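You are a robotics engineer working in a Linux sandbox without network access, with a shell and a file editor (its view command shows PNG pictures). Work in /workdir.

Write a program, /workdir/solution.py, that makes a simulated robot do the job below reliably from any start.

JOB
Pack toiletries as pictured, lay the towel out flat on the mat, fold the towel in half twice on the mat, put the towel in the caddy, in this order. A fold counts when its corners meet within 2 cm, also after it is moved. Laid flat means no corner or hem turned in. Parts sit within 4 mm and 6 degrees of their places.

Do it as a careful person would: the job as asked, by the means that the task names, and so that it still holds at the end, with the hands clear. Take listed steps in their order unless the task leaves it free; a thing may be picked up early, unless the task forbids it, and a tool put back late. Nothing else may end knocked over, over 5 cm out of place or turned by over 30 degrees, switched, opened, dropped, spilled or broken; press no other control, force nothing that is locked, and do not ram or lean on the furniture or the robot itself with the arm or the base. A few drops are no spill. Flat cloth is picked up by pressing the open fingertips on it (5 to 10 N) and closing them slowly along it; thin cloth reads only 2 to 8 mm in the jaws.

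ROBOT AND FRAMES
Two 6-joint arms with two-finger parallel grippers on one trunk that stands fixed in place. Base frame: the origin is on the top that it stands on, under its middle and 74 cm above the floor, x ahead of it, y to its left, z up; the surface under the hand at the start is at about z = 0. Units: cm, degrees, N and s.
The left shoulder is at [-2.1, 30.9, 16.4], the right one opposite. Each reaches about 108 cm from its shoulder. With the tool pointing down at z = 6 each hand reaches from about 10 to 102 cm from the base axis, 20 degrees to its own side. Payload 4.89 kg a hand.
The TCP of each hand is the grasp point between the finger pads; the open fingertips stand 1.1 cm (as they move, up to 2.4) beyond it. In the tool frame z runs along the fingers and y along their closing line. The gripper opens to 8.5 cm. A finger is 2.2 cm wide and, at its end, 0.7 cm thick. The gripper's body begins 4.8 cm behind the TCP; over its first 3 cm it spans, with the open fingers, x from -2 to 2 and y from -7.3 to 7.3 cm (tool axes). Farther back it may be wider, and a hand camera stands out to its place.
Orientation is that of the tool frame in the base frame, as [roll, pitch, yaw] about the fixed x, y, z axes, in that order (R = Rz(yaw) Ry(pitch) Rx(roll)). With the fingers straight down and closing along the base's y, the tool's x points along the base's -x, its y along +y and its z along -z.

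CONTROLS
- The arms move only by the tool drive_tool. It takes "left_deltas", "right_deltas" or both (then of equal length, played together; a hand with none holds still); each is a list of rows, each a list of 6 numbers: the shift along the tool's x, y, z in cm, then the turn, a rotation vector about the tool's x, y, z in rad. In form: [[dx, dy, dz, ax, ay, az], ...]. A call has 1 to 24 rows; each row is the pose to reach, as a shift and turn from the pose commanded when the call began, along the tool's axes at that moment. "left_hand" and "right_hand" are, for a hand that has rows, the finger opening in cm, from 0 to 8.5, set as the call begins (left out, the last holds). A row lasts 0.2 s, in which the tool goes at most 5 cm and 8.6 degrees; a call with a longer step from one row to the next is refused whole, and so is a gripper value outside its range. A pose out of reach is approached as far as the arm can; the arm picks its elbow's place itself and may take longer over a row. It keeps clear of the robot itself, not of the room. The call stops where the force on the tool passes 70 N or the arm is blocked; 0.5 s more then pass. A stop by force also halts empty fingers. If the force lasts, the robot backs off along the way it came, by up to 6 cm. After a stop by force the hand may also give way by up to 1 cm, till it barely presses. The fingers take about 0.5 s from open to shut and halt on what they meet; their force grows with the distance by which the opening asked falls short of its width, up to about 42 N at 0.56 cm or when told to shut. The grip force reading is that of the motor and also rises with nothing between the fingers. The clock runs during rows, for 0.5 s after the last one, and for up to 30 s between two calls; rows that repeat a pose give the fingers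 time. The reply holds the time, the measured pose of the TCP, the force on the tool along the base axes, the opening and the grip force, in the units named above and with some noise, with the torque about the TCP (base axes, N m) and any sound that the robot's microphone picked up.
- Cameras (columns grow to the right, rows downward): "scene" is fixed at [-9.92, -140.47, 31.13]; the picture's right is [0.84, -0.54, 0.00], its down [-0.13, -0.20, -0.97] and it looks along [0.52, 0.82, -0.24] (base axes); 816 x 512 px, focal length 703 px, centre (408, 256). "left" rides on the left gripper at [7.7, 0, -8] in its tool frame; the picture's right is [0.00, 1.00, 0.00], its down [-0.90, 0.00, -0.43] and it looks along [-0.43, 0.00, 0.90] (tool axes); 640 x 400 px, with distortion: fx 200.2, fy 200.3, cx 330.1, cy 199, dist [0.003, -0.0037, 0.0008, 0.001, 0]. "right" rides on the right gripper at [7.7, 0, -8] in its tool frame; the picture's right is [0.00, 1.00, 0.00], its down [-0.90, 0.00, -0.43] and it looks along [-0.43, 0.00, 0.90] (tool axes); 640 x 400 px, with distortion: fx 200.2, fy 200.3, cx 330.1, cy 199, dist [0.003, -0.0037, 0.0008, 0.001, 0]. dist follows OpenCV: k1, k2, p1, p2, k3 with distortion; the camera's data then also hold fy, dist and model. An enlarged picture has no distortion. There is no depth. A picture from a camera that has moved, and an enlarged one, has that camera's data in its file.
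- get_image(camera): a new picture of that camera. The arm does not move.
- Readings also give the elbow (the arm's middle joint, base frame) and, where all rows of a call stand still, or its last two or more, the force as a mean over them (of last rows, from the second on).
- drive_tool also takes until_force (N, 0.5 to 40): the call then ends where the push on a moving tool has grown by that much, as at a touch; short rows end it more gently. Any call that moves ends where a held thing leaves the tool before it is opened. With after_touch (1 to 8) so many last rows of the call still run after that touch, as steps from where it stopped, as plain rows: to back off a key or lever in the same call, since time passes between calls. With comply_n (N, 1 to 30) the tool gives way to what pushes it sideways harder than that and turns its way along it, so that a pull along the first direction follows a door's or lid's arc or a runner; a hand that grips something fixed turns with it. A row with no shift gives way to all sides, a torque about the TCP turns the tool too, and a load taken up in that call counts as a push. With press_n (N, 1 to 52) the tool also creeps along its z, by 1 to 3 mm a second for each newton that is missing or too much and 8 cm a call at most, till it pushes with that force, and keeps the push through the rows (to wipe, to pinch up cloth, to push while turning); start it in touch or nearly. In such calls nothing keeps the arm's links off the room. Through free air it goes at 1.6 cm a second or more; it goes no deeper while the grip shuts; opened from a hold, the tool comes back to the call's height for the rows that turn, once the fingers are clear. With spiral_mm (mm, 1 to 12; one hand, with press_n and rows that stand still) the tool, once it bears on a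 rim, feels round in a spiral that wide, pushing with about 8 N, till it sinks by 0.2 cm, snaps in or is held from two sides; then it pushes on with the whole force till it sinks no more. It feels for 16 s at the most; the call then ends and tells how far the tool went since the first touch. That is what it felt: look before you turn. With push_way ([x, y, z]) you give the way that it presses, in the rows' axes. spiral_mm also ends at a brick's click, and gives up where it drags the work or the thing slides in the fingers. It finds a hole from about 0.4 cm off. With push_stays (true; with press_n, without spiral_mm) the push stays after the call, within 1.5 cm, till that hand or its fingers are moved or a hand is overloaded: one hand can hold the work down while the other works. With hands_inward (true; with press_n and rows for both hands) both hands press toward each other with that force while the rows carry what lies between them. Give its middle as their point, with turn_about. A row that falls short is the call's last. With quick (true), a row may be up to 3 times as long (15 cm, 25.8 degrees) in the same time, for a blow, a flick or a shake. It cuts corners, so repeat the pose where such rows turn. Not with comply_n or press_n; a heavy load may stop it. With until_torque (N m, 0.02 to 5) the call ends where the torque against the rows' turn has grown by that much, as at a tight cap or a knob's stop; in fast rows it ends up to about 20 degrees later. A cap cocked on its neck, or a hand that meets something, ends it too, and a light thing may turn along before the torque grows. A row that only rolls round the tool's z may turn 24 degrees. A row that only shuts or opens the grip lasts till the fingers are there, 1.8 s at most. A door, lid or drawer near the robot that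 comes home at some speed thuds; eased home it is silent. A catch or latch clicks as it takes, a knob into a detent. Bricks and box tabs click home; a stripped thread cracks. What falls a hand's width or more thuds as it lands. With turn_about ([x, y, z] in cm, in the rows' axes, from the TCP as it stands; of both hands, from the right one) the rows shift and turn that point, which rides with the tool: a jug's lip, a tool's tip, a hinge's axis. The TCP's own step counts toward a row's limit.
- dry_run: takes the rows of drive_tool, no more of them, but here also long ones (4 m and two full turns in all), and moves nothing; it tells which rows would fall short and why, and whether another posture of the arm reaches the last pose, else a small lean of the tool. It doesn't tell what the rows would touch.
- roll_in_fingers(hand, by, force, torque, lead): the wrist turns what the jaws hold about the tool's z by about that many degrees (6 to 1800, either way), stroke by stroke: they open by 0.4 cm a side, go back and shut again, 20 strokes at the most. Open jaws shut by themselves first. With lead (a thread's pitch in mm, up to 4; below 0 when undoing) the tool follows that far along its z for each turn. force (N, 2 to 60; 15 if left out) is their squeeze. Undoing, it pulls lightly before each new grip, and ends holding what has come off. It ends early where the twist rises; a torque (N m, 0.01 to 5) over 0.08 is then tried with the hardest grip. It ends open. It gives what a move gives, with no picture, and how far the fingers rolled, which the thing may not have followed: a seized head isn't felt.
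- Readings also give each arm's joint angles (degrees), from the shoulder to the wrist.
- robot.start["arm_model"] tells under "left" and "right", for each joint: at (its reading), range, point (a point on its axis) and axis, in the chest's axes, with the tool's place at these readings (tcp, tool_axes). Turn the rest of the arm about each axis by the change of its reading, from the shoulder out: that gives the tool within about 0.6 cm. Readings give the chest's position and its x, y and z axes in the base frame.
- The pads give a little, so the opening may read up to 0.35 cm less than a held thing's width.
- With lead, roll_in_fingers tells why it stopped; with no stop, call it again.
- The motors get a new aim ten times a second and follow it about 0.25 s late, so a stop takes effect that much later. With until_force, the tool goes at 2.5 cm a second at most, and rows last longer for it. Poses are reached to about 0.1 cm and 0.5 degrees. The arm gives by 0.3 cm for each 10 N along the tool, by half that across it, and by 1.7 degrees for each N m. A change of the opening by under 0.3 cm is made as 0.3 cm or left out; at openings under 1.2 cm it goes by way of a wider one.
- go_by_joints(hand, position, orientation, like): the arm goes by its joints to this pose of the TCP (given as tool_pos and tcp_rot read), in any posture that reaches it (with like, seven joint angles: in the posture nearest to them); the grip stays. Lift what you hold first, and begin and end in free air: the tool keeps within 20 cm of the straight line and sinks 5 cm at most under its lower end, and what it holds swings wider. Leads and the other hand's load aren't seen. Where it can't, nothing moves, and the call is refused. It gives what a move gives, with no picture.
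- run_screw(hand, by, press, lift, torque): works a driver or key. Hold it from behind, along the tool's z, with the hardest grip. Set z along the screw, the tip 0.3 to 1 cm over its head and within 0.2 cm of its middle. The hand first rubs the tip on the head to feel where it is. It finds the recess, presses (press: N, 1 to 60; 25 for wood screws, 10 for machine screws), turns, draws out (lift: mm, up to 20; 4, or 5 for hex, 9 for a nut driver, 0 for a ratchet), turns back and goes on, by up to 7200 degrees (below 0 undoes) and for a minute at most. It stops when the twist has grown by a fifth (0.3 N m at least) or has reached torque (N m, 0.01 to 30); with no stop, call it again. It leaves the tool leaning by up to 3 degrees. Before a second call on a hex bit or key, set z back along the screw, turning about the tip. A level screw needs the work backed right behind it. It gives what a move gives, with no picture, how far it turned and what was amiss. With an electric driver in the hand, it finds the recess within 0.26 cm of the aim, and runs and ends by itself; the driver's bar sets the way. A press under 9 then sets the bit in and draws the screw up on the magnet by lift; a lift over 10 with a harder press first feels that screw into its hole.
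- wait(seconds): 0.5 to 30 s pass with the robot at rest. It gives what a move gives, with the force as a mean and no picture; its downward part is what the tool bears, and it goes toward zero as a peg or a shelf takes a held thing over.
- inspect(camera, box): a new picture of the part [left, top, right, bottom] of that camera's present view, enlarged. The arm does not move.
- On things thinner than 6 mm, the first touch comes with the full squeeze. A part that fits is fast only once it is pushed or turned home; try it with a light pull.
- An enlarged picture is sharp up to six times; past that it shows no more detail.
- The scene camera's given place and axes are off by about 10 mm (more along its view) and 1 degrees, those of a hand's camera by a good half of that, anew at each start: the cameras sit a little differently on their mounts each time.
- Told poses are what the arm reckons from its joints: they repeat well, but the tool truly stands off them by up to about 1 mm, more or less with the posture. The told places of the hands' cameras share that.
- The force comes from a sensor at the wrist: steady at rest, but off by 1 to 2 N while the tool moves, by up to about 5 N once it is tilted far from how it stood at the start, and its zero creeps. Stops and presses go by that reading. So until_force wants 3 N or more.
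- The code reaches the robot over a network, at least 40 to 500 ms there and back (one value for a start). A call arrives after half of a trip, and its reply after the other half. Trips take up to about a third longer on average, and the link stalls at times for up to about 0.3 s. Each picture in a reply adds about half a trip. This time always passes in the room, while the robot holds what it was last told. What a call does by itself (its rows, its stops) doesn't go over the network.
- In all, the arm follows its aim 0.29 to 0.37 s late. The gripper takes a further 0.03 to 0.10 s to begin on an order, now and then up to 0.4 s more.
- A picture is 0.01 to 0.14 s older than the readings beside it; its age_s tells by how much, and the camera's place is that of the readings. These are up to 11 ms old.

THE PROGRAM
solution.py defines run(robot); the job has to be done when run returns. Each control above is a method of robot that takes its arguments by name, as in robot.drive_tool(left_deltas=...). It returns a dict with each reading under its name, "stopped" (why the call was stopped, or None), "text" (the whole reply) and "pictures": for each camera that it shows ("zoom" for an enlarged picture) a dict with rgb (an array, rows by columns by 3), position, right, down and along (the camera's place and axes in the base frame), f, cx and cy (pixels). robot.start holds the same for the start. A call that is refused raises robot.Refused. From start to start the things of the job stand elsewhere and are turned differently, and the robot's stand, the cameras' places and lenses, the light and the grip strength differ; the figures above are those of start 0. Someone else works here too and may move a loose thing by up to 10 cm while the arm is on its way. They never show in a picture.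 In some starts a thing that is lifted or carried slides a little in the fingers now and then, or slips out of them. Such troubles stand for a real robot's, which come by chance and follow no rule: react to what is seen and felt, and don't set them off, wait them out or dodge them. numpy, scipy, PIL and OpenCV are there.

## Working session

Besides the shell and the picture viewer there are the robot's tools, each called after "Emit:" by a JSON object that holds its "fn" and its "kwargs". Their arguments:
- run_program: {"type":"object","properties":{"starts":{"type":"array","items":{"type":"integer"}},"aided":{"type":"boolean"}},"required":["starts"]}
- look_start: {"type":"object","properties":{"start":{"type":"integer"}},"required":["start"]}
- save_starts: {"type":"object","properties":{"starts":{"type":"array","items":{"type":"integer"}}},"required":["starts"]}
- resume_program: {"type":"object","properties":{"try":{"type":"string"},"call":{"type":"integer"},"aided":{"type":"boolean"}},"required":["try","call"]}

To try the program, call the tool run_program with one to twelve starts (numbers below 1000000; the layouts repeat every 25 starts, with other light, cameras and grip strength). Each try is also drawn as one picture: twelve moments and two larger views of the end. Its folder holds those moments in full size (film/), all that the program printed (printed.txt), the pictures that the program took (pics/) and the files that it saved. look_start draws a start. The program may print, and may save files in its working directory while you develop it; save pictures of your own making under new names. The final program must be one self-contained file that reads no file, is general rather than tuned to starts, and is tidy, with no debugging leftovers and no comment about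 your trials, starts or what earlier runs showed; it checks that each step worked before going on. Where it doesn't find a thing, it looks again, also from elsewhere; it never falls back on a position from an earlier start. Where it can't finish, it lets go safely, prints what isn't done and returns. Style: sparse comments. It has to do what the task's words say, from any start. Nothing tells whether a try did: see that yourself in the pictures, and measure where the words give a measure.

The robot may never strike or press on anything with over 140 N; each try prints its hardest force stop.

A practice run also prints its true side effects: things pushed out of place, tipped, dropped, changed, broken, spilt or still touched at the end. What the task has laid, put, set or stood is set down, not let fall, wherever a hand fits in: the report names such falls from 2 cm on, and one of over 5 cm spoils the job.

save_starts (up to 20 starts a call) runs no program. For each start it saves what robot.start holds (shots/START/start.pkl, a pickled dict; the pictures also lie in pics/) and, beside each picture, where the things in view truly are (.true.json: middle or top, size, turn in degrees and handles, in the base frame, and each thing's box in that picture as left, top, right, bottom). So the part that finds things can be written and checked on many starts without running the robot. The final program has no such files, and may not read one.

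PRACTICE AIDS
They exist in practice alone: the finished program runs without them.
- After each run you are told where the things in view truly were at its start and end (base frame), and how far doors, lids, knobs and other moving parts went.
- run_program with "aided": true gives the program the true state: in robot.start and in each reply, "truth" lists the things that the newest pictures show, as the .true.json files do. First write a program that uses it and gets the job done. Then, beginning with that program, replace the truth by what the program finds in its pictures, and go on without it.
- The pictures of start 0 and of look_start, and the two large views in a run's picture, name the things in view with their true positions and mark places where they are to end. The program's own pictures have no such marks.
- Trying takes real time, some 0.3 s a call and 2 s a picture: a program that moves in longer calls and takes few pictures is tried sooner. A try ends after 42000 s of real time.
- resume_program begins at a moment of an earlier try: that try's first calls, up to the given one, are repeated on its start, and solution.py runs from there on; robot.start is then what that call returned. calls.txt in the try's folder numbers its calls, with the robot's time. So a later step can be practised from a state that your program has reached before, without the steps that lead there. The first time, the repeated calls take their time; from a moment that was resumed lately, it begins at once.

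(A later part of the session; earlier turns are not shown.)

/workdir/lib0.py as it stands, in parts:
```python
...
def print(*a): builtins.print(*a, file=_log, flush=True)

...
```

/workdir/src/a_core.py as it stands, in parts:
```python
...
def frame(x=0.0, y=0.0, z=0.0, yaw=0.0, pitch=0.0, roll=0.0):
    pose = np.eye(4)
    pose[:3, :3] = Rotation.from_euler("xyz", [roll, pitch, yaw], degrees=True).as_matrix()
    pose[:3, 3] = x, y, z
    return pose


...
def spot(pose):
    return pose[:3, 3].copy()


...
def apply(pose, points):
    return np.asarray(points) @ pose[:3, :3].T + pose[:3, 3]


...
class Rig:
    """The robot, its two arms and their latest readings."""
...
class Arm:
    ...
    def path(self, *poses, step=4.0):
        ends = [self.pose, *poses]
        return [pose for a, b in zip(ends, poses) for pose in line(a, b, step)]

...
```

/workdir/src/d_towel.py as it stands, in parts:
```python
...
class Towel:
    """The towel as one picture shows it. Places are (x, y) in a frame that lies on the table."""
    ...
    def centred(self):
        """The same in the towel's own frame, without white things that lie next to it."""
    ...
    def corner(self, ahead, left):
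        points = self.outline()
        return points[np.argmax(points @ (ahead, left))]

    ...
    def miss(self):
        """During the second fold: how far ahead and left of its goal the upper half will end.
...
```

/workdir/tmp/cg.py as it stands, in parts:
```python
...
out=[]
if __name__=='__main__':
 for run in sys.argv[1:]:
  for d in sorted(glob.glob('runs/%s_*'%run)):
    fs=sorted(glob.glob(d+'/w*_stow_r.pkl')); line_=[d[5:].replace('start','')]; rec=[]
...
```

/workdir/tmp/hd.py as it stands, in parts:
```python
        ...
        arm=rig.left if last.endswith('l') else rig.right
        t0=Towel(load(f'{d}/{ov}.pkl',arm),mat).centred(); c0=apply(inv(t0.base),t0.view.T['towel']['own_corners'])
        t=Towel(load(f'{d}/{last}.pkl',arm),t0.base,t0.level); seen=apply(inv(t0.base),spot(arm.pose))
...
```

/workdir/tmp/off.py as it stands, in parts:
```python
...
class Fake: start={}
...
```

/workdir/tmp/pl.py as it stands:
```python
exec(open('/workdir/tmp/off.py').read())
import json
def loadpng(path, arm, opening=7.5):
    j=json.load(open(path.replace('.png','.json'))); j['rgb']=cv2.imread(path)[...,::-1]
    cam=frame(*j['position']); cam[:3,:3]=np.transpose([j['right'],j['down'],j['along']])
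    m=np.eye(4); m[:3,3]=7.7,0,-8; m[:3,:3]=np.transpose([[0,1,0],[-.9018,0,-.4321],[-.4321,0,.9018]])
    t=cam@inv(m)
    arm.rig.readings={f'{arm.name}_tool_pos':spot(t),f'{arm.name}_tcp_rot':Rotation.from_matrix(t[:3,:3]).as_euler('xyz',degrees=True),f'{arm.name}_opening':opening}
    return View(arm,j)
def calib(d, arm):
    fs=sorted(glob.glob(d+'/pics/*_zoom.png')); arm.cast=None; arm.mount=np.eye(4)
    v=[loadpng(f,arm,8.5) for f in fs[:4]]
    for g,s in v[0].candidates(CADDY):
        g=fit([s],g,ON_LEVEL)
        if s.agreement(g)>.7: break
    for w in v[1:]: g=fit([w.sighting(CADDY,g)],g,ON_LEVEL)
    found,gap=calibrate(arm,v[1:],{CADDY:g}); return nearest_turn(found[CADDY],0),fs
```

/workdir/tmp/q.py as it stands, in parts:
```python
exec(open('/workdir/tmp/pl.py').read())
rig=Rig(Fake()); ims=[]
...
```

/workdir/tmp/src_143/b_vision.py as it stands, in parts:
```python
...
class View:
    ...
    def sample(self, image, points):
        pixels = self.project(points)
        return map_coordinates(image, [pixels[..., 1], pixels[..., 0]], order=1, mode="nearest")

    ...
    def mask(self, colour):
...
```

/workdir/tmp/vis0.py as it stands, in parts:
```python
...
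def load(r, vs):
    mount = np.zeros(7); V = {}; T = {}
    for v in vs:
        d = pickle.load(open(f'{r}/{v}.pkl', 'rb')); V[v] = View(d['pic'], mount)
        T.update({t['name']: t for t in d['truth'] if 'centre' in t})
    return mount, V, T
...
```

```bash
cd /workdir && cat src/b_vision.py && ls runs | tail -30 && ls runs/148_718
```

```text
# ---------------------------------------------------------------- things and how they are seen

@dataclass(frozen=True)
class Colour:
    """A sector of the plane of log(R/G) and log(B/G), and the channel mix that shows its edges."""
    hue: float
    spread: float
    least: float
    mix: tuple


BLUE = Colour(146, 17, 0.28, (-1, 0, 1))
GREEN = Colour(-146, 22, 0.17, (-0.6, 1, -0.4))
PINK = Colour(24, 22, 0.1, (0.55, -1, 0.45))
PURPLE = Colour(76, 30, 0.25, (0.5, -1, 0.5))
YELLOW = Colour(-82, 14, 0.5, (0.3, 0.7, -1))
TEAL = Colour(174, 11, 0.45, (-1, 1, 0))
WOOD = Colour(-58, 16, 0.19, (1, 0, -1))
GREY = Colour(115, 40, 0.0, (-1, 0, 1))
OVEREXPOSED = np.log(252)


@dataclass(eq=False)
class Thing:
    """A rigid thing as convex pieces; its origin is under its middle, x along its length."""
    name: str
    colour: Colour
    shape: list

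    @property
    def size(self):
        return np.vstack(self.shape).max(0) * (2, 2, 1)


@dataclass(eq=False)
class Part(Thing):
    """The fingertips take it grip_height above its foot; its seat is given in the caddy's frame."""
    grip_width: float
    grip_height: float
    seat: tuple
    clicks: bool = False


CADDY = Thing("caddy", BLUE, [np.vstack([block(35, 19, 3.1, 3.1, 1.2), block(34.7, 18.7, 0.3, 0.3, 1.2)])])
MAT = Thing("mat", GREY, [block(40, 55, 0.2, 0.2, 1.5)])
DISH = Part("soap dish", GREEN, [block(8.6, 5.8, 0.75, 1.05), block(7.8, 5, 0.3, 1.65, 0.5)],
            5.2, 1.25, (12.72, 3.85, 0.4))
SOAP = Part("soap", PINK, [block(6.95, 4.15, 0.1, 2.4, 0.74, 0.74)], 4.2, 1.4, (12.72, 3.85, 0.8))
LID = Part("dish lid", GREEN, [block(8.62, 5.82, 0.1, 1.95)], 5.9, 0.85, (12.72, 3.85, 1.55), clicks=True)
BOTTLE = Part("shampoo", PURPLE, [block(4.34, 2.73, 0, 8.1, 0.57, 0.57), block(1.6, 1.6, 8, 9.1, 0.8)],
              2.8, 6.2, (12.7, -5.74, 0.4))
CAP = Part("shampoo cap", YELLOW, [block(2.54, 2.54, 0, 1.58, 1.27)], 2.6, 0.4, (12.7, -5.74, 8.8), clicks=True)
PARTS = (DISH, SOAP, LID, BOTTLE, CAP)
LEAFLET_X = 55.0

# How far a fit may stray from its guess: shifts and turns along the thing's own axes.
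ON_LEVEL = (5, 5, 0, 0, 0, 30)
UPRIGHT = (5, 5, 1, 0, 0, 30)
ANYHOW = (2, 2, 2, 15, 15, 30)
SLID_DOWN = (0.02, 0.05, 1, 0, 0, 0)


def opened(mask, size):
    """The mask without its parts that are thinner than this."""
    return cv2.morphologyEx(mask, cv2.MORPH_OPEN, np.ones((size, size)))


def colour_cast(log):
    """The tint that a camera gives to the white things in its picture."""
    tint = log - log[..., 1:2]
    pale = (norm(tint, axis=2) < 0.25) & (log.max(2) < OVEREXPOSED)
    return np.median(tint[pale & (log[..., 1] > np.percentile(log[pale, 1], 97) - 0.3)], axis=0)


class View:
    """One picture of a hand's camera."""

    def __init__(self, arm, picture):
        self.arm, self.rgb = arm, picture["rgb"].astype(np.float32)
        self.focal, self.centre = picture["f"], np.array([picture["cx"], picture["cy"]]) - 0.5
        self.told = frame(*picture["position"])
        self.told[:3, :3] = np.transpose([picture["right"], picture["down"], picture["along"]])
        self.log = np.log(cv2.GaussianBlur(self.rgb, (0, 0), 0.8) + 6)
        if arm.cast is None:
            arm.cast = colour_cast(self.log)
        self.log -= np.where(self.log > OVEREXPOSED, np.minimum(arm.cast, 0), arm.cast)
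        red, blue = self.log[..., 0] - self.log[..., 1], self.log[..., 2] - self.log[..., 1]
        self.hue, self.saturation = np.degrees(np.arctan2(blue, red)), np.hypot(red, blue)
        self.neutral = (self.saturation < 0.3) & (red - blue < 0.19)
        self.hand = self.silhouette(hand_shape(arm.opening), arm.pose)
        self.masks = {}

    @property
    def camera(self):
        return self.told @ self.arm.mount

    def project(self, points):
        points = apply(inv(self.camera), points)
        return self.centre + self.focal * points[..., :2] / np.maximum(points[..., 2:], 0.5)

    def ground(self, pixels, z):
        """Where the rays through these pixels meet the level z."""
        camera = self.camera
        rays = (np.asarray(pixels) - self.centre) / self.focal @ camera[:3, :2].T + camera[:3, 2]
        return spot(camera) + rays * (z - camera[2, 3]) / np.minimum(rays[..., 2:], -0.05)

    def sample(self, image, points):
        pixels = self.project(points)
        return map_coordinates(image, [pixels[..., 1], pixels[..., 0]], order=1, mode="nearest")

    def silhouette(self, shape, pose):
        mask = np.zeros(self.hue.shape, np.uint8)
        for piece in shape:
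            pixels = self.project(apply(pose, piece)).round().astype(np.int32)
            cv2.fillPoly(mask, [cv2.convexHull(pixels)], 1)
        return mask

    def mask(self, colour):
        if colour not in self.masks:
            mask = (abs(wrap(self.hue - colour.hue)) < colour.spread) & (self.saturation > colour.least)
            if colour is GREY:
                table = np.median(np.append(self.log[self.mask(WOOD) > 0, 0], 5))
                mask = self.neutral & (self.log[..., 0] < table - 0.35)
            mask &= (self.log.max(2) > 3.7) & (self.hand == 0)
            self.masks[colour] = opened(mask.astype(np.uint8), 3)
        return self.masks[colour]

    def covering(self, thing):
        """Where other things may be in front of this one."""
        if thing is MAT:
            return opened(1 - (self.mask(GREY) | self.mask(WOOD)), 9)
        return np.max([self.mask(colour) for colour in {GREEN, PURPLE, YELLOW, TEAL} - {thing.colour}], 0)

    def blobs(self, colour):
        """Contour and area of each patch of a colour; the bottle's is closed over its label."""
        mask = self.mask(colour)
        if colour is PURPLE:
            _, labels = cv2.connectedComponents(mask)
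            before_leaflet = self.ground(np.argwhere(mask)[:, ::-1], 0)[:, 0] < LEAFLET_X
            mask = mask & np.isin(labels, labels[mask > 0][before_leaflet])
            mask = cv2.morphologyEx(mask, cv2.MORPH_CLOSE, np.ones((35, 35)))
        contours, _ = cv2.findContours(mask, cv2.RETR_EXTERNAL, cv2.CHAIN_APPROX_NONE)
        return [(contour[:, 0], cv2.drawContours(np.zeros_like(self.hand), [contour], 0, 1, -1))
                for contour in contours if len(contour) > 20]

    def sighting(self, thing, pose):
        """What the picture shows of a thing that stands about at this pose."""
        expected = self.silhouette(thing.shape, pose)
        return Sighting(self, thing, [(contour, area) for contour, area in self.blobs(thing.colour)
                                      if (area & expected).sum() > 0.25 * area.sum()])

    def candidates(self, thing):
        """A rough pose and a sighting for each patch on the table that has the thing's colour and size."""
        found = []
        for blob in self.blobs(thing.colour):
            points = self.ground(blob[0], min(thing.size[2], 3))[:, :2].astype(np.float32)
            (x, y), sides, yaw = cv2.minAreaRect(points)
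            if 5 < x < LEAFLET_X and 0.4 * thing.size.min() < min(sides) and \
                    0.5 * thing.size[0] < max(sides) < 1.3 * norm(thing.size) + thing.size[2]:
                found.append((frame(x, y, 0, yaw + 90 * np.argmax(sides)), Sighting(self, thing, [blob])))
        return found


class Sighting:
    """The area and the free outline of one thing in one picture."""

    def __init__(self, view, thing, blobs):
        self.view, self.thing = view, thing
        self.area = sum((area for _, area in blobs), np.zeros_like(view.hand))
        self.hidden = view.hand | view.covering(thing)
        doubtful = cv2.dilate(self.hidden, np.ones((13, 13)), borderValue=1) | (1 - view.mask(thing.colour))
        channel = cv2.GaussianBlur(view.rgb @ np.float32(thing.colour.mix), (0, 0), 1)
        outline = [sharpened(contour, channel)[doubtful[contour[:, 1], contour[:, 0]] == 0]
                   for contour, _ in blobs]
        outline = np.vstack([np.zeros((0, 2)), *outline])
        self.outline = outline[::1 + len(outline) // 200]

    def gaps(self, pose):
        """Distances in pixels from the outline seen to that of the thing at this pose."""
        hulls = [ConvexHull(self.view.project(apply(pose, piece))).equations for piece in self.thing.shape]
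        return np.min([(self.outline @ hull[:, :2].T + hull[:, 2]).max(1) for hull in hulls], 0)

    def misfit(self, pose):
        return np.mean([*np.minimum(abs(self.gaps(pose)), 5), 5])

    def agreement(self, pose):
        expected, shown = self.view.silhouette(self.thing.shape, pose), self.hidden == 0
        return (expected & self.area)[shown].sum() / ((expected | self.area)[shown].sum() + 10)


def sharpened(contour, channel):
    """Moves each point of a contour across it to where the channel falls most steeply."""
    points = gaussian_filter1d(contour.astype(float), 1, axis=0, mode="wrap")
    outward = unit(gaussian_filter1d(points, 2.5, axis=0, order=1, mode="wrap")[:, ::-1] * (-1, 1))
    steps = np.arange(-4, 4.1, 0.25)
    probes = points[:, None] + steps[:, None] * outward[:, None]
    profiles = map_coordinates(channel, [probes[..., 1], probes[..., 0]], order=1, mode="nearest")
    fall = -gaussian_filter1d(profiles, 2, axis=1, order=1, mode="nearest")
    weights = np.maximum(fall - 0.6 * fall.max(1, keepdims=True), 0) + 1e-9
    return points + outward * (weights @ steps / weights.sum(1))[:, None]


def solve(gaps, freedom):
    """The values, each within about its freedom, that close the gaps; stray gaps count little."""
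    spread = np.diag(freedom)[np.flatnonzero(freedom)]
    shares = np.zeros(len(spread))
    for scale in (16, 8, 8, 4, 4, 2, 2, 1, 0.6, 0.6):
        now = gaps(shares @ spread)
        slopes = np.array([(gaps(shares @ spread + 1e-3 * step) - now) / 1e-3 for step in spread])
        weighted = slopes / (4 + 4 * (now / scale) ** 2)
        change = np.linalg.solve(weighted @ slopes.T + np.eye(len(spread)), weighted @ now + shares)
        shares -= change / max(1, abs(change).max())
    return shares @ spread


def fit(sightings, guess, freedom):
    def gaps(values):
        return np.concatenate([sighting.gaps(guess @ offset(values)) for sighting in sightings])

    return guess @ offset(solve(gaps, freedom))


def calibrate(arm, views, poses):
    """Finds how the camera sits on the hand from several views of the same things.

    Returns the things' poses and the gap, in pixels, that is left in the worst view.
    """
    sightings = [view.sighting(thing, pose) for view in views for thing, pose in poses.items()]
    sightings = [s for s in sightings if len(s.outline) > 20]
    found = {}

    def gaps(values):
        arm.mount = offset(values)
        for k, thing in enumerate(poses, 1):
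            found[thing] = poses[thing] @ offset(values[6 * k:])
        return np.concatenate([[0], *(s.gaps(found[s.thing]) for s in sightings)])

    gaps(solve(gaps, (0.7,) * 6 + ON_LEVEL * len(poses)))
    left = [[abs(s.gaps(found[s.thing])) for s in sightings if s.view is view] for view in views]
    return found, max(np.median(np.concatenate(each or [[np.inf]])) for each in left)


144_start729
144_start741
144_start766
145_start309
145_start705
145_start710
145_start712
145_start729
145_start766
146_start712
146_start729
146_start766
147_start309
147_start311
147_start324
147_start59
147_start705
147_start708
148_start714
148_start715
148_start716
148_start717
148_start718
148_start720
148_start721
148_start722
148_start725
148_start726
148_start727
148_start728ls: cannot access 'runs/148_718': No such file or directory
```

```bash
cd /workdir && cat src/c_pack.py
```

```text
# ---------------------------------------------------------------- packing

def upper_frame(part, pose, widest=7.5):
    """A frame in the part's middle, z along its most upright axis and y across a width that the
    jaws can take, and the part's size along that frame's axes."""
    up = np.argmax(abs(pose[2, :3]))
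    across = next(axis for axis in (1, 0, 2) if axis != up and part.size[axis] < widest)
    y, z = pose[:3, across], pose[:3, up] * np.sign(pose[2, up])
    middle = pose @ frame(z=part.size[2] / 2)
    middle[:3, :3] = np.transpose([np.cross(y, z), y, z])
    return nearest_turn(middle, -45), part.size[[3 - up - across, across, up]]


def is_hollow(view, part, pose):
    """Tells an open side, with its shaded inner walls, from a plain top."""
    middle, size = upper_frame(part, pose)
    steps = np.linspace(-1, 1, 24) * (0.32 if part is CAP else 0.43)
    grid = np.stack(np.meshgrid(steps, steps, [0.5]), -1)[:, :, 0] * size
    shade = view.sample(view.log[..., 1], apply(middle, grid))
    note("hollow", part.name, 100 * np.percentile(abs(shade - cv2.GaussianBlur(shade, (0, 0), 2)), 60))
    return np.percentile(abs(shade - cv2.GaussianBlur(shade, (0, 0), 2)), 60) > 0.025


def by_label(views, pose):
    """The bottle's pose, turned so that its label is on its -y side."""
    side, view = max(((apply(inv(pose), spot(view.camera))[1], view) for view in views), key=lambda s: abs(s[0]))
    face = [(x, 1.4 * np.sign(side), z) for x in (-1, 0, 1) for z in (3.2, 4, 4.8)]
    labelled = view.sample(view.mask(PURPLE), apply(pose, face)).mean() < 0.5
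    return pose if labelled == (side < 0) else pose @ frame(yaw=180)


def posture(part, sightings, rough):
    """The pose that explains the sightings best: upright, else leaning or lying."""
    def misfit(pose):
        return np.mean([s.misfit(pose) + 3 * max(0, 0.9 - s.agreement(pose)) for s in sightings])

    upright = min((fit(sightings, rough @ frame(z=0.4, yaw=yaw), UPRIGHT) for yaw in (0, 90)), key=misfit)
    note("upright", part.name, upright, misfit(upright))
    if misfit(upright) < 0.8:
        return upright
    guesses = [rough @ frame(0, 0, 2, yaw, *lean) @ frame(z=-part.size[2] / 2)
               for yaw in (0, 90, 180, 270) for lean in ((0, 0), (35, 0), (0, 35), (90, 0), (0, 90))]
    other = min((fit(sightings, guess, ANYHOW) for guess in guesses), key=misfit)
    note("other", other, tilt(other), misfit(other))
    if misfit(other) > 0.75 * misfit(upright) or abs(wrap(tilt(other), 180)) < {BOTTLE: 15, CAP: 45}.get(part, 4):
        return upright
    if part is CAP:
        half = frame(z=part.size[2] / 2)
        return frame(*spot(other @ half), bearing(other[:, 2]), 90) @ inv(half)
    return other


class Packer:
    """Puts the five parts into the caddy with one hand, in the leaflet's order."""

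    LOOK_HEIGHT = 14.5
    CARRY_HEIGHT = 4.6

    def __init__(self, arm):
        self.arm = arm
        self.caddy = None
        self.poses = {}
        self.handled = set()
        self.near_misses = 0
        self.bottle_play = np.zeros(3)

    def run(self):
        self.find_caddy()
        for part in PARTS:
            for _ in range(20):
                try:
                    self.pack(part)
                    break
                except Setback:
                    note("SETBACK", where())
                    self.back_off()
            else:
                raise Unfinished(f"the {part.name} would not go into its place")

    def pack(self, part):
        """A slipped part may lie anyhow; just by its seat it is slid in, or lifted out if that fails twice."""
        if part in self.handled and self.is_seated(part, 0.9 if part is CAP else 0.3):
            if not part.clicks or self.press_home(part):
                return
        sightings = self.find(part)
        pose = self.poses[part]
        by_seat = part in (DISH, SOAP, LID) and apart(pose, self.seat(part)) < 4
        self.near_misses = self.near_misses + 1 if by_seat else 0
        if self.near_misses % 3 and tilt(pose) < 30:
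            self.slide(part, self.seat(part))
            raise Setback
        if by_seat or tilt(pose) > 1 or self.is_cramped(part):
            self.resettle(part)
            raise Setback
        self.place(part, self.pick(part, sightings))
        expect(self.is_seated(part))

    def check(self):
        """The lid and the cap, on top of the rest, show whether all is still in place."""
        for part in (LID, CAP):
            if not self.is_seated(part):
                raise Unfinished(f"the {part.name} has left its place")

    def back_off(self):
        if self.arm.is_holding():
            self.arm.put_down()
        self.arm.rise(max(1, self.LOOK_HEIGHT - self.arm.pose[2, 3]), step=2)

    def seat(self, part):
        seat = self.caddy @ frame(*part.seat, -90)
        return shifted(seat, *self.bottle_play) if part is CAP else seat

    # finding

    def find_caddy(self):
        """Finds the caddy, calibrates the hand's camera on it and notes where the parts stand."""
        arm = self.arm
        for y in (-45, -80, -15) * 2:
            arm.travel(tool(34, y, 40), 38)
            for guess, sighting in arm.look().candidates(CADDY):
                guess = fit([sighting], guess, ON_LEVEL)
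                if sighting.agreement(guess) < 0.7:
                    continue
                x, y, _ = spot(guess)
                views = []
                for pose in (tool(39, y + 12, 24), tool(40, y + 10, 22, -160), tool(x + 11, y, 14.5, -90)):
                    arm.travel(pose, 22)
                    views.append(arm.look(apply(pose, (8, 0, 20))))
                    guess = fit([views[-1].sighting(CADDY, guess)], guess, ON_LEVEL)
                found, gap = calibrate(arm, views, {CADDY: guess})
                note("calibrated", gap, found[CADDY])
                if gap < 0.6:
                    self.caddy = min((found[CADDY], found[CADDY] @ frame(yaw=180)), key=lambda pose: views[0].sample(
                        views[0].log[..., 2], apply(pose, [BOTTLE.seat]))[0])
                    for view in views[:2]:
                        self.notice(view, PARTS)
                    return
                arm.mount = np.eye(4)
        raise Unfinished("the caddy was not found")

    def follow_caddy(self, view, least=0.0):
        """Tells how far the caddy has moved; a picture of a part of it can't tell less than the least."""
        pose = self.caddy
        for _ in range(2):
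            seen = view.sighting(CADDY, pose)
            pose = fit([seen], pose, ON_LEVEL)
        if seen.agreement(pose) < seen.agreement(self.caddy) - 0.03:
            note("TAG [stray caddy fit]")
            return 0
        moved = norm(apply(pose, DISH.seat) - apply(self.caddy, DISH.seat))
        if moved > least:
            self.caddy = pose
        return moved

    def notice(self, view, parts):
        """Keeps the places of those parts that the picture shows standing upright."""
        for part in parts:
            for rough, sighting in view.candidates(part):
                pose = max((fit([sighting], rough @ frame(z=0.4, yaw=yaw), ON_LEVEL) for yaw in (0, 90)),
                           key=sighting.agreement)
                if sighting.agreement(pose) > 0.75 and self.may_be(part, view, pose):
                    self.poses[part] = pose

    def may_be(self, part, view, pose):
        """The dish and its lid have one colour and size; once handled, either may have turned over."""
        if part.colour is not GREEN:
            return True
        if part not in self.handled:
            return is_hollow(view, part, pose) == (part is DISH)
        twin = self.poses.get(LID if part is DISH else DISH)
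        return twin is None or norm((twin - pose)[:2, 3]) > 1.2 or is_hollow(view, part, pose) == (part is DISH)

    def look_down_on(self, point, aside=(0, 2)):
        x, y = np.clip(point[0] + aside[0], 31, 50), point[1] + aside[1] - CAMERA_OFFSET
        self.arm.travel(tool(x, y, self.LOOK_HEIGHT, -90))
        return self.arm.look(point)

    def whereabouts(self, part):
        """Where the part was last seen, then where its colour shows from elsewhere."""
        if part in self.poses:
            yield self.poses[part]
        y = self.caddy[1, 3]
        for lookout in (tool(38, y + 6, 26, -90), tool(40, y + 18, 28), tool(39, y, 30), tool(39, y + 38, 30),
                        tool(34, y + 14, 30, -150)):
            self.arm.travel(lookout, opening=8.5)
            view = self.arm.look(apply(lookout, (8, 0, 20)))
            self.follow_caddy(view)
            yield from (rough for rough, _ in view.candidates(part))

    def find(self, part):
        """Measures the part's pose from two sides and returns the sightings."""
        for place in self.whereabouts(part):
            above = self.look_down_on(spot(place))
            for rough, first in sorted(above.candidates(part), key=lambda found: apart(found[0], place)):
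                agreement, pose, second = self.second_look(part, rough, first)
                if agreement < 0.6 or not self.may_be(part, above, pose):
                    continue
                if part is BOTTLE:
                    pose = by_label([above, second.view], pose)
                elif abs(tilt(pose) - 90) > 40:
                    right_side_up = part is SOAP or is_hollow(above, part, pose) == (part is DISH)
                    pose = pose if right_side_up == (tilt(pose) < 90) else pose @ frame(z=part.size[2], roll=180)
                if PARTS.index(part) < PARTS.index(BOTTLE):
                    self.notice(second.view, [BOTTLE])
                self.poses[part] = pose
                return [first, second]
        raise Unfinished(f"the {part.name} was not found")

    def second_look(self, part, rough, first):
        """Agreement, pose and sighting from one side; a fallen part may stand out only from the other."""
        best, side = (0, None, None), -7 if rough[0, 3] > 38 else 7
        for x in (side, -side):
            view = self.look_down_on(spot(rough), (x, 9))
            for _, second in sorted(view.candidates(part), key=lambda found: apart(found[0], rough))[:1]:
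                pose = posture(part, [first, second], rough)
                agreement = min(first.agreement(pose), second.agreement(pose))
                note("agree", agreement)
                if agreement > best[0]:
                    best = agreement, pose, second
            if best[0] > (0.85 if part in self.handled else 0.6):
                break
        return best

    def is_seated(self, part, slack=0.4):
        view = self.look_down_on(spot(self.seat(part)))
        self.follow_caddy(view)
        seat = self.seat(part)
        seen = view.sighting(part, seat)
        pose = fit([seen], seat, ON_LEVEL)
        note("seated", part.name, spot(pose) - spot(seat), turn_between(seat, pose), seen.agreement(pose), seen.misfit(pose), self.caddy)
        if part is BOTTLE:
            self.bottle_play = spot(pose) - spot(seat)
        if part.colour is GREEN and is_hollow(view, part, pose) != (part is DISH):
            return False
        return apart(pose, seat) < slack and seen.agreement(pose) > 0.8 and \
            (part is CAP or norm(turn_between(seat, pose)) < 5)

    # handling

    def grasp(self, part):
        pose = nearest_turn(self.poses[part], -45)
        x, y, z = spot(pose)
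        tips = tool(x, y, z + part.grip_height, -90 if part is CAP else heading(pose))
        return self.arm.within_reach(tips) @ frame(z=-tip_reach(part.grip_width))

    def is_cramped(self, part):
        """The dish's low rim gives no hold to a leaning hand; by the bottle the cap can't be taken squarely."""
        if part is CAP:
            return self.is_by_bottle(self.poses[part])
        return part is DISH and tilt(self.grasp(part) @ DOWN) > 2 and not self.is_in_bay(self.poses[part])

    def is_by_bottle(self, pose):
        return norm((self.seat(CAP) - pose)[:2, 3]) < 8

    def round_grip(self, middle, size):
        """The frame to take the cap in and its size there; by the bottle the hand is edge-on and leans away."""
        x, y, z = spot(self.seat(CAP)) - spot(middle)
        lying = size[2] > CAP.size[2]
        yaw = heading(middle) if lying else -90
        if z < 2 or not self.is_by_bottle(middle):
            return frame(*spot(middle), yaw), size
        quarters = round((bearing((x, y)) - yaw) / 90)
        yaw = yaw + 90 * quarters if lying else bearing((x, y))
        return nearest_turn(frame(*spot(middle), yaw, -15), -45), size[[1, 0, 2]] if quarters % 2 else size

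    def pick(self, part, sightings):
        """Takes hold of an upright part after a last close look; returns its pose in the tool frame."""
        arm = self.arm
        rise = part.size[2] - part.grip_height + 1.5
        hover = shifted(self.grasp(part), z=rise)
        arm.travel(at_height(hover, self.LOOK_HEIGHT), opening=part.grip_width + 1.6)
        expect(arm.move(hover, until_force=8))
        sightings = [*sightings, arm.look(spot(self.poses[part])).sighting(part, self.poses[part])]
        pose = fit(sightings, self.poses[part], UPRIGHT)
        note("close", pose, np.array([(s.misfit(pose), s.agreement(pose)) for s in sightings]))
        expect(apart(pose, self.poses[part]) < 0.5 and sightings[-1].agreement(pose) > 0.6)
        self.poses[part] = pose
        grasp = self.grasp(part)
        self.grip(part, part.grip_width, shifted(grasp, z=rise - 0.7), grasp)
        x, _, z = apply(inv(arm.pose), spot(pose))
        squared = nearest_turn(frame(*apply(arm.pose, (x, 0, z)), heading(arm.pose)),
                               heading(pose if part is BOTTLE else arm.pose))
        return inv(arm.pose) @ squared

    def grip(self, part, width, hover, grasp):
        arm, across = self.arm, grasp[:2, 1]
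        self.handled.add(part)
        tips = grasp @ frame(z=tip_reach(width))
        for side in (-1, 1):
            if self.is_wall_between(tips, tips @ frame(0, side * (width / 2 + 1.2))):
                self.make_room(part, -side * across)
        if not arm.move(hover, grasp, until_force=6) and apart(arm.pose, grasp) > 0.5:
            arm.stay(4, press_n=6)
            moment = arm.reading("moment")
            self.make_room(part, across * np.sign(across @ (moment[1], -moment[0])))
        if not arm.stay(2, opening=width - 0.7) or abs(arm.opening - width) > 0.5:
            arm.stay(opening=min(8.5, width + 2.5))
            raise Setback

    def make_room(self, part, away):
        """One finger finds no room: slides the part away from that side by its top, for another attempt."""
        note("blocked", away)
        self.arm.rise(4, step=1)
        middle, size = upper_frame(part, self.poses[part])
        if self.is_in_bay(middle):
            away = unit((self.caddy - middle)[:2, 3])
        if size[2] < 5:
            self.slide(part, shifted(middle, *2.5 * away))
        raise Setback

    def slide(self, part, goal):
        """Takes the part's middle to the goal under fingertips that press on its top."""
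        arm = self.arm
        middle, size = upper_frame(part, self.poses[part])
        opening = max(0, size[0] - 4.5)
        top = nearest_turn(tool(*apply(middle, (0, 0, size[2] / 2)), heading(middle) + 90), -45)
        top = arm.within_reach(top) @ frame(z=-tip_reach(opening))
        note("slide", middle, tilt(middle), goal)
        arm.travel(at_height(top, self.LOOK_HEIGHT), opening=opening)
        expect(arm.move(shifted(top, z=2), until_force=6))
        arm.move(shifted(top, z=-2), step=0.4, until_force=4)
        way, turn = (goal - middle)[:2, 3], wrap(heading(goal) - heading(middle), 180)
        arm.move(turned(shifted(arm.pose, *way + 0.3 * unit(way)), (0, 0, turn)), step=0.3, press_n=3)

    def carry(self, part, held, goal, height):
        """Carries the part low over the table, on the robot's side of the standing bottle."""
        arm = self.arm
        start = arm.pose @ held
        stops = [at_height(pose, max(height, start[2, 3] + 1.5)) for pose in (start, goal)]
        if BOTTLE in self.poses and BOTTLE not in self.handled and not self.is_in_bay(start):
            lane = self.poses[BOTTLE][0, 3] - 9.5
            stops[1:1] = [shifted(pose, x=min(0, lane - pose[0, 3])) for pose in stops]
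        stops.append(at_height(goal, max(height, goal[2, 3])))
        stops[1:] = map(arm.within_reach, stops[1:])
        arrived = arm.move(*(pose @ inv(held) for pose in stops), step=1.6)
        self.poses[part] = at_height(arm.pose @ held, 0.4)
        expect(arrived)

    def is_in_bay(self, pose):
        x, y, _ = apply(inv(self.caddy), spot(pose))
        return -17 < x < 7.5 and abs(y) < 9

    def is_wall_between(self, tips, finger):
        x = apply(inv(self.caddy), spot(tips))[0]
        return x < 7.5 and finger[2, 3] < CADDY.size[2] and self.is_in_bay(tips) != self.is_in_bay(finger)

    def resettle(self, part):
        """Lays a leaning or lying part in the empty towel bay; from there, turns it up by a quarter."""
        arm, pose = self.arm, self.poses[part]
        in_dish = part is SOAP and apart(pose, self.seat(part)) < 4.5
        middle, size = upper_frame(part, pose, 5 if in_dish else 7.5)
        goal = self.caddy @ frame(0.5, 3, 0.4 + size[2] / 2, -90)
        lean, height = 0, size[2] / 2 + (2 if self.is_in_bay(middle) and tilt(middle) < 8 else self.CARRY_HEIGHT)
        if part is CAP:
            middle, size = self.round_grip(middle, size)
        elif tilt(middle) < 12:
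            middle = frame(*spot(middle), heading(middle))
        if part is BOTTLE and middle[:3, 0] @ pose[:3, 2] < -0.7:
            goal = goal @ frame(3, yaw=150)
        elif tilt(pose) > 60 and apart(middle, goal) < 2 and norm(turn_between(middle, goal)) < 20:
            goal = self.caddy @ frame(0.5, -5, 0.4 + size[0] / 2, -90, -90)
            lean, height = 52, norm(size[::2]) / 2 + 1.5
        half = size[2] / 2
        depth = min(half - 1.3, 2) if lean else min(half - 0.6, 2.4 - half, 0.2 if in_dish else 2)
        grasp = middle @ DOWN @ frame(0.3 * bool(lean), 0, depth, pitch=lean)
        grasp = (grasp if lean else arm.within_reach(grasp, arm.HAND_LENGTH)) @ frame(z=-tip_reach(size[1]))
        note("resettle", part.name, middle, size, lean, goal)
        arm.travel(at_height(grasp, self.LOOK_HEIGHT), opening=min(8.5, size[1] + 2))
        self.grip(part, size[1], shifted(grasp, z=3), grasp)
        self.carry(part, inv(arm.pose) @ middle, goal, height)
        arm.put_down()
        arm.move(arm.pose @ frame(z=-5), step=1)

    def place(self, part, held):
        arm, clicks = self.arm, self.arm.rig.clicks
        above = max(self.CARRY_HEIGHT, part.seat[2] + 2.2) - part.seat[2]
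        for _ in range(4):
            self.carry(part, held, self.caddy @ frame(2.7, 2, self.CARRY_HEIGHT, -90), self.CARRY_HEIGHT)
            view = arm.look()
            if self.follow_caddy(view, least=0.5) < 1:
                break
        goal = self.seat(part) @ inv(self.slid(view, part, held))
        note("slid", spot(self.slid(view, part, held)) - spot(held), self.caddy)
        expect(arm.move(at_height(arm.pose, goal[2, 3] + above), shifted(goal, z=above), step=1.6))
        around = [shifted(goal, *apply(frame(yaw=yaw), (0.2, 0, 0))) for yaw in (90, 270, 30, 210, 150, 330)]
        if not any(self.sink(part, held, aim) for aim in (goal, *around)):
            expect(arm.rise(1.5, step=0.5))
            expect(arm.move(arm.within_reach(shifted(self.poses[part], z=above)) @ inv(held), step=1.6))
            raise Setback
        self.poses[part] = self.seat(part)
        arm.stay(opening=part.grip_width + 0.8)
        arm.rise(part.size[2] - part.grip_height + 2.5, step=2)
        if part.clicks and arm.rig.clicks == clicks:
            expect(self.press_home(part))

    def sink(self, part, held, goal):
        """Lowers the held part and presses on it; if it doesn't go in, lifts it off again."""
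        arm, clicks = self.arm, self.arm.rig.clicks
        arm.move(at_height(goal, arm.pose[2, 3]), shifted(goal, z=-0.3), step=0.3, until_force=5)
        for _ in range(2):
            expect(arm.reading("grip_force") > 8)
            arm.stay(6, press_n=12)
            note("press", spot(arm.pose) - spot(goal))
            if arm.rig.clicks > clicks or arm.pose[2, 3] < goal[2, 3] + 0.3 or \
                    (arm.pose @ self.slid(arm.look(), part, held))[2, 3] < part.seat[2] + 0.25:
                return True
        expect(arm.rise(1.2, step=0.5))
        return False

    def slid(self, view, part, held):
        """The part's pose in the tool frame, as far as it has slid down between the fingers."""
        pose = self.arm.pose @ held
        sunk = pose[2, 3] - fit([view.sighting(part, pose)], pose, SLID_DOWN)[2, 3]
        return held @ frame(z=-sunk) if sunk > 0.25 else held

    def press_home(self, part):
        """Presses on a lid or cap with the shut fingers; tells whether it has clicked or sits low enough."""
        arm, clicks = self.arm, self.arm.rig.clicks
        top = self.seat(part) @ frame(z=part.size[2] + tip_reach(0)) @ DOWN
        arm.stay(opening=0)
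        arm.travel(shifted(top, z=1.8), 0)
        arm.move(shifted(top, z=-0.5), step=0.3, until_force=5)
        note("top", spot(arm.pose) - spot(top))
        on_top = abs(arm.pose[2, 3] - top[2, 3] - 0.2) < 0.5
        for force in (20, 35, 52, 52):
            if on_top and arm.rig.clicks == clicks:
                arm.stay(4, press_n=force)
                note("push", spot(arm.pose) - spot(top))
        home = on_top and (arm.rig.clicks > clicks or arm.pose[2, 3] < top[2, 3] + 0.15)
        arm.rise(4, step=2)
        return home
```

```bash
cd /workdir && ls runs/148_start718 | head -80 && grep -n "WIDTH\|STAGE\|aim_" runs/148_start718/log.txt | head -60; ls -d runs/14[0-8]_* | wc -l
```

```text
calls.txt
film
film.png
log.txt
pics
printed.txt
solution.py
w004_find_caddy_r.pkl
w006_find_caddy_r.pkl
w009_find_caddy_r.pkl
w011_find_caddy_r.pkl
w013_look_down_on_r.pkl
w015_look_down_on_r.pkl
w018_pick_r.pkl
w022_place_r.pkl
w029_look_down_on_r.pkl
w031_look_down_on_r.pkl
w033_look_down_on_r.pkl
w036_pick_r.pkl
w040_place_r.pkl
w047_look_down_on_r.pkl
w049_look_down_on_r.pkl
w051_look_down_on_r.pkl
w054_pick_r.pkl
w057_look_down_on_r.pkl
w059_look_down_on_r.pkl
w062_pick_r.pkl
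w067_place_r.pkl
w074_look_down_on_r.pkl
w076_look_down_on_r.pkl
w078_look_down_on_r.pkl
w081_pick_r.pkl
w085_place_r.pkl
w092_look_down_on_r.pkl
w094_look_down_on_r.pkl
w096_look_down_on_r.pkl
w099_pick_r.pkl
w103_place_r.pkl
w116_look_down_on_r.pkl
w118_find_mat_r.pkl
w121_calibrate_left_l.pkl
w123_calibrate_left_l.pkl
w125_calibrate_left_l.pkl
w128_overview_l.pkl
w138_overview_l.pkl
w141_look_closely_l.pkl
w142_look_closely_r.pkl
w149_aim_l.pkl
w150_aim_r.pkl
w152_aim_l.pkl
w153_aim_r.pkl
w162_overview_l.pkl
w164_look_closely_l.pkl
w170_aim_l.pkl
w172_aim_l.pkl
w174_aim_l.pkl
w183_overview_l.pkl
w186_stow_r.pkl
w196_lead_in_r.pkl
w204_stow_r.pkl
w211_stow_r.pkl
w213_look_down_on_r.pkl
w215_look_down_on_r.pkl
232:  # STAGE packed
249:  # STAGE flat
266:  # STAGE flat
287:w149_aim_l
288:  # WIDTH l [ 5.7  -3.45] 13.18
289:w150_aim_r
290:  # WIDTH r [7.16 1.09] 13.35
294:w152_aim_l
295:  # WIDTH l [ 6.32 -3.01] 13.14
296:w153_aim_r
297:  # WIDTH r [7.22 1.6 ] 13.44
317:  # STAGE once
329:w170_aim_l
330:  # WIDTH [6.92 9.54] [ 0.34 -2.85] 6.66
333:w172_aim_l
334:  # WIDTH [ 6.59 12.08] [ 0.42 -1.13] 6.66
337:w174_aim_l
338:  # WIDTH [ 6.4 12.5] [ 0.28 -0.99] 6.66
355:  # STAGE twice 0.10 14.46
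360:  # STAGE stow [-51.41   6.49   0.    92.91] [[ -6.64  11.6 ] [ -6.53 -11.42] [  6.53 -10.32] [  6.64  10.14]] 
398:  # STAGE stow [-0.95  4.65  0.    1.4 ] [[ -7.23  10.99] [ -6.4  -10.78] [  6.4   -9.89] [  7.23   9.68]] 
409:  # STAGE stow [ 0.11  0.51  0.   -2.2 ] [[ -6.47  11.01] [ -6.85 -10.65] [  6.85 -10.19] [  6.47   9.82]] 
410:  # STAGE stowed
70
```

```bash
cd /workdir && cat > tmp/sw.py <<'EOF'
# stripe widths at second-fold aims
exec(open('/workdir/tmp/pl.py').read())
rig=Rig(Fake())
def parts(t):
    across, along = np.arange(-3, 4, 0.05), np.arange(27, 12, -0.05)
    grid = np.stack(np.meshgrid(across, along, [2.8]), -1)[:, :, 0] + (*t.corner(-1, -1), 0)
    cloth, teal = (t.view.sample(mask, apply(t.base, grid)) for mask in (t.area, t.stripes))
    on_cloth, on_teal = (mask[:, across > 2].mean(1) > 0.5 for mask in (cloth, teal))
    first, last = np.argmax(on_teal), 1 + np.argmax(on_teal[:-1] > on_teal[1:])
    return along[np.argmax(on_cloth)],along[first],along[last]
def seq(d):
    L=open(d+'/log.txt').read().split('\n'); ov=None; out=[]
    for i,l in enumerate(L):
        if l.startswith('w') and '_overview_' in l: ov=l
        if l.startswith('w') and '_aim_' in l and 'WIDTH [' in L[i+1]: out.append((ov,l,L[i+1]))
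    return out
if __name__=='__main__':
  for run in sys.argv[1:]:
    for d in sorted(glob.glob('runs/%s_*'%run)):
        if not os.path.exists(d+'/log.txt'): continue
        s=seq(d); res=[]
        for ov,a,w in s:
            if not os.path.exists(f'{d}/{a}.pkl'): continue
            arm=rig.left if a.endswith('l') else rig.right
            v=load(f'{d}/{ov}.pkl',arm); T=Towel(v,frame(30,v.told[1,3]-4,0,0)).centred()
            t=Towel(load(f'{d}/{a}.pkl',arm),T.base,T.level)
            c,f,l=parts(t); hand=apply(inv(T.base),spot(arm.pose))[:2]-t.corner(-1,-1)
            res.append('[h%.1f c%.1f f%.1f w%.2f m%.1f]'%(hand[1],c,f,f-l,t.miss()[1]))
        print(d[5:].replace('start',''),*res)
EOF
python3 tmp/sw.py 140 144 148 2>&1 | tail -50
```

```text
140_616
144_705 [h10.4 c22.6 f21.4 w2.40 m1.0] [h9.6 c22.4 f20.8 w2.40 m0.4]
144_707
144_708 [h10.1 c22.1 f21.2 w2.35 m1.3] [h9.2 c21.7 f20.1 w2.40 m-0.0]
144_710 [h10.1 c22.3 f21.0 w2.40 m0.8] [h9.5 c21.9 f20.3 w2.25 m0.3]
144_712 [h10.2 c22.7 f21.7 w2.55 m1.2] [h9.3 c22.2 f20.6 w2.35 m0.3]
144_729 [h10.4 c23.0 f22.0 w2.50 m1.5] [h9.2 c22.5 f20.8 w2.35 m0.4]
144_741 [h10.3 c22.6 f21.5 w2.20 m1.5] [h9.0 c22.1 f20.5 w2.30 m0.4]
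144_766 [h10.1 c22.4 f21.2 w2.40 m1.0] [h9.3 c21.9 f20.4 w2.25 m0.4]
148_714 [h9.9 c22.0 f20.8 w2.30 m0.8] [h9.3 c21.8 f20.2 w2.35 m0.1]
148_715 [h10.4 c21.5 f19.6 w2.30 m-0.4] [h10.8 c21.6 f20.0 w2.30 m-0.0]
148_716 [h10.1 c21.6 f19.6 w2.40 m-0.7] [h10.8 c21.9 f20.1 w2.35 m-0.1]
148_717 [h10.2 c21.5 f19.6 w2.30 m-0.4]
148_718 [h9.5 c20.4 f17.1 w2.15 m-2.9] [h12.1 c21.5 f19.0 w2.25 m-1.1] [h12.5 c21.5 f19.1 w2.25 m-1.0]
148_720 [h10.1 c22.1 f21.0 w2.40 m0.9] [h9.2 c21.8 f20.2 w2.40 m-0.0]
148_721 [h10.2 c21.7 f19.8 w2.30 m-0.4]
148_722 [h9.9 c21.7 f19.6 w2.50 m-0.9] [h10.8 c21.9 f20.1 w2.40 m-0.2]
148_725 [h9.9 c21.7 f20.3 w2.25 m0.4] [h9.5 c21.6 f20.0 w2.25 m0.1]
148_726 [h10.0 c22.1 f21.3 w2.60 m1.0] [h9.1 c21.6 f20.2 w2.35 m0.2]
148_727 [h10.0 c21.8 f20.8 w2.45 m0.7] [h9.4 c21.6 f20.1 w2.35 m0.1]
148_728 [h9.7 c21.4 f19.1 w2.35 m-1.1] [h10.7 c21.8 f19.8 w2.30 m-0.3]
```

```bash
cd /workdir && ls runs/140_start616 runs/140_start616/pics | head -80; ls -d runs/13[0-9]_*616* runs/14*616*; for r in 141 145 146 147 139 138 137; do python3 tmp/sw.py $r 2>&1 | tail -14; done
```

```text
runs/140_start616:
calls.txt
film
film.png
log.txt
pics
printed.txt
solution.py
w002_aim_l.pkl
w004_aim_l.pkl
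w006_aim_l.pkl
w015_overview_l.pkl

runs/140_start616/pics:
217_zoom.json
217_zoom.png
219_zoom.json
219_zoom.png
221_zoom.json
221_zoom.png
231_zoom.json
231_zoom.png
runs/133_start616
runs/134_start616
runs/135_start616
runs/136_start616
runs/137_start616
runs/138_start616
runs/139_start616
runs/140_start616
141_300 [h9.9 c22.1 f21.2 w2.45 m1.1] [h9.0 c21.6 f20.1 w2.35 m0.1]
141_309 [h9.9 c21.5 f19.4 w2.35 m-0.8] [h10.5 c21.7 f19.9 w2.30 m-0.1]
141_311 [h10.2 c21.6 f19.3 w2.35 m-1.0] [h11.1 c21.8 f19.9 w2.30 m-0.3]
141_314 [h10.2 c22.0 f20.9 w2.25 m1.0] [h9.2 c21.6 f20.2 w2.25 m0.3]
141_319 [h10.4 c21.7 f20.0 w2.30 m-0.0]
141_322 [h9.8 c22.1 f20.9 w2.40 m0.8] [h9.1 c21.8 f20.3 w2.50 m-0.0]
141_323 [h10.4 c21.9 f19.9 w2.30 m-0.3] [h10.4 c21.8 f19.8 w2.30 m-0.3]
141_324 [h10.1 c21.2 f19.3 w2.20 m-0.5] [h10.5 c21.3 f19.6 w2.20 m-0.2]
141_405 [h10.2 c21.9 f20.0 w2.40 m-0.3]
141_410 [h9.7 c21.3 f19.1 w2.30 m-0.9] [h10.6 c21.4 f19.4 w2.25 m-0.6] [h11.0 c21.5 f19.6 w2.25 m-0.4]
145_309 [h10.3 c21.4 f19.4 w2.30 m-0.6] [h10.7 c21.5 f19.6 w2.30 m-0.4] [h11.2 c21.5 f19.7 w2.30 m-0.4]
145_705 [h10.3 c22.4 f21.1 w2.30 m0.9] [h9.6 c22.2 f20.5 w2.40 m0.2]
145_710 [h9.7 c21.3 f19.1 w2.20 m-0.8] [h10.3 c21.4 f19.4 w2.15 m-0.4] [h10.7 c21.5 f19.5 w2.15 m-0.4]
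145_712 [h10.2 c22.3 f21.1 w2.35 m0.9] [h9.3 c22.0 f20.4 w2.40 m0.1]
145_729 [h9.9 c22.3 f20.9 w2.40 m0.6] [h9.4 c22.1 f20.5 w2.40 m0.2]
145_766 [h10.2 c22.3 f21.1 w2.35 m1.0] [h9.2 c22.0 f20.3 w2.30 m0.1]
146_712 [h10.1 c22.3 f20.8 w2.35 m0.6] [h9.5 c22.0 f20.3 w2.35 m0.1]
146_729 [h10.3 c21.8 f19.6 w2.35 m-0.7] [h10.8 c21.8 f19.7 w2.30 m-0.5] [h11.3 c21.9 f20.0 w2.35 m-0.3]
146_766 [h9.8 c21.7 f19.4 w2.30 m-0.8] [h10.5 c21.9 f19.8 w2.25 m-0.4] [h11.0 c22.0 f20.0 w2.25 m-0.2]
147_309 [h9.8 c22.0 f20.4 w2.40 m0.2]
147_311 [h9.5 c21.7 f19.5 w2.40 m-0.8] [h10.3 c21.8 f19.9 w2.40 m-0.4] [h10.6 c22.0 f20.1 w2.35 m-0.2]
147_324 [h9.6 c21.1 f18.9 w2.30 m-1.1] [h10.5 c21.4 f19.7 w2.25 m-0.2]
147_59 [h9.8 c21.2 f19.0 w2.35 m-1.2] [h10.7 c21.4 f19.3 w2.30 m-0.7] [h11.4 c21.5 f19.5 w2.35 m-0.6] [h11.9 c21.8 f20.2 w2.35 m0.1]
147_705 [h10.1 c21.9 f19.7 w2.40 m-0.7] [h10.6 c22.1 f20.2 w2.35 m-0.1]
147_708 [h10.0 c21.3 f19.0 w2.35 m-1.2] [h11.1 c21.7 f19.9 w2.30 m-0.1]
139_616
138_616
137_616 [h9.8 c21.7 f19.1 w2.35 m-1.3] [h10.8 c21.9 f19.6 w2.30 m-0.7] [h11.4 c22.0 f19.7 w2.25 m-0.5] [h11.9 c22.0 f19.9 w2.30 m-0.4]
```

```bash
cd /workdir && cat > tmp/sw2.py <<'EOF'
exec(open('/workdir/tmp/sw.py').read().split("if __name__")[0])
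for d in ['runs/140_start616','runs/139_start616','runs/138_start616']:
  print(d, [l.strip() for l in open(d+'/log.txt') if 'WIDTH' in l or 'STAGE' in l])
  for p in sorted(glob.glob(d+'/w*_aim_l.pkl')):
    arm=rig.left
    v=load(p,arm)
    t=Towel(v,frame(30,v.told[1,3]+8,0,0),1.0)
    c,f,l=parts(t); hand=apply(inv(t.base),spot(arm.pose))[:2]-t.corner(-1,-1)
    print('[h%.1f c%.1f f%.1f w%.2f m%.1f]'%(hand[1],c,f,f-l,t.miss()[1]), 'capped', 1.32*(max(l,f-2.5)-17.8)-.65*(c-21.8))
EOF
python3 tmp/sw2.py; python3 s2.py 140; python3 s2.py 137
```

```text
runs/140_start616 ['# WIDTH [7.01 9.69] [ 1.18 -2.58] 6.88', '# WIDTH [ 6.08 11.93] [ 0.71 -4.06] 6.88', '# WIDTH [ 5.84 12.56] [ 0.52 -3.46] 6.88', '# STAGE twice [13.89 14.18]']
[h9.7 c20.8 f17.6 w2.30 m-2.6] capped -2.584000000000162
[h11.9 c21.6 f19.4 w4.75 m-4.1] capped -1.0905000000000937
[h12.6 c21.9 f19.9 w4.65 m-3.5] capped -0.625500000000087
runs/139_start616 []
runs/138_start616 []
616: @14 twice (-0.8 -0.3)(-0.6 -0.6)(0.0 -1.2) =1.2 t3.5
616: @22 once (-0.3 -1.4)(-0.5 -0.5) p0.92 @45 twice (0.0 -0.5)(-0.6 -0.6)(0.1 -1.2) =1.2 t3.3
```

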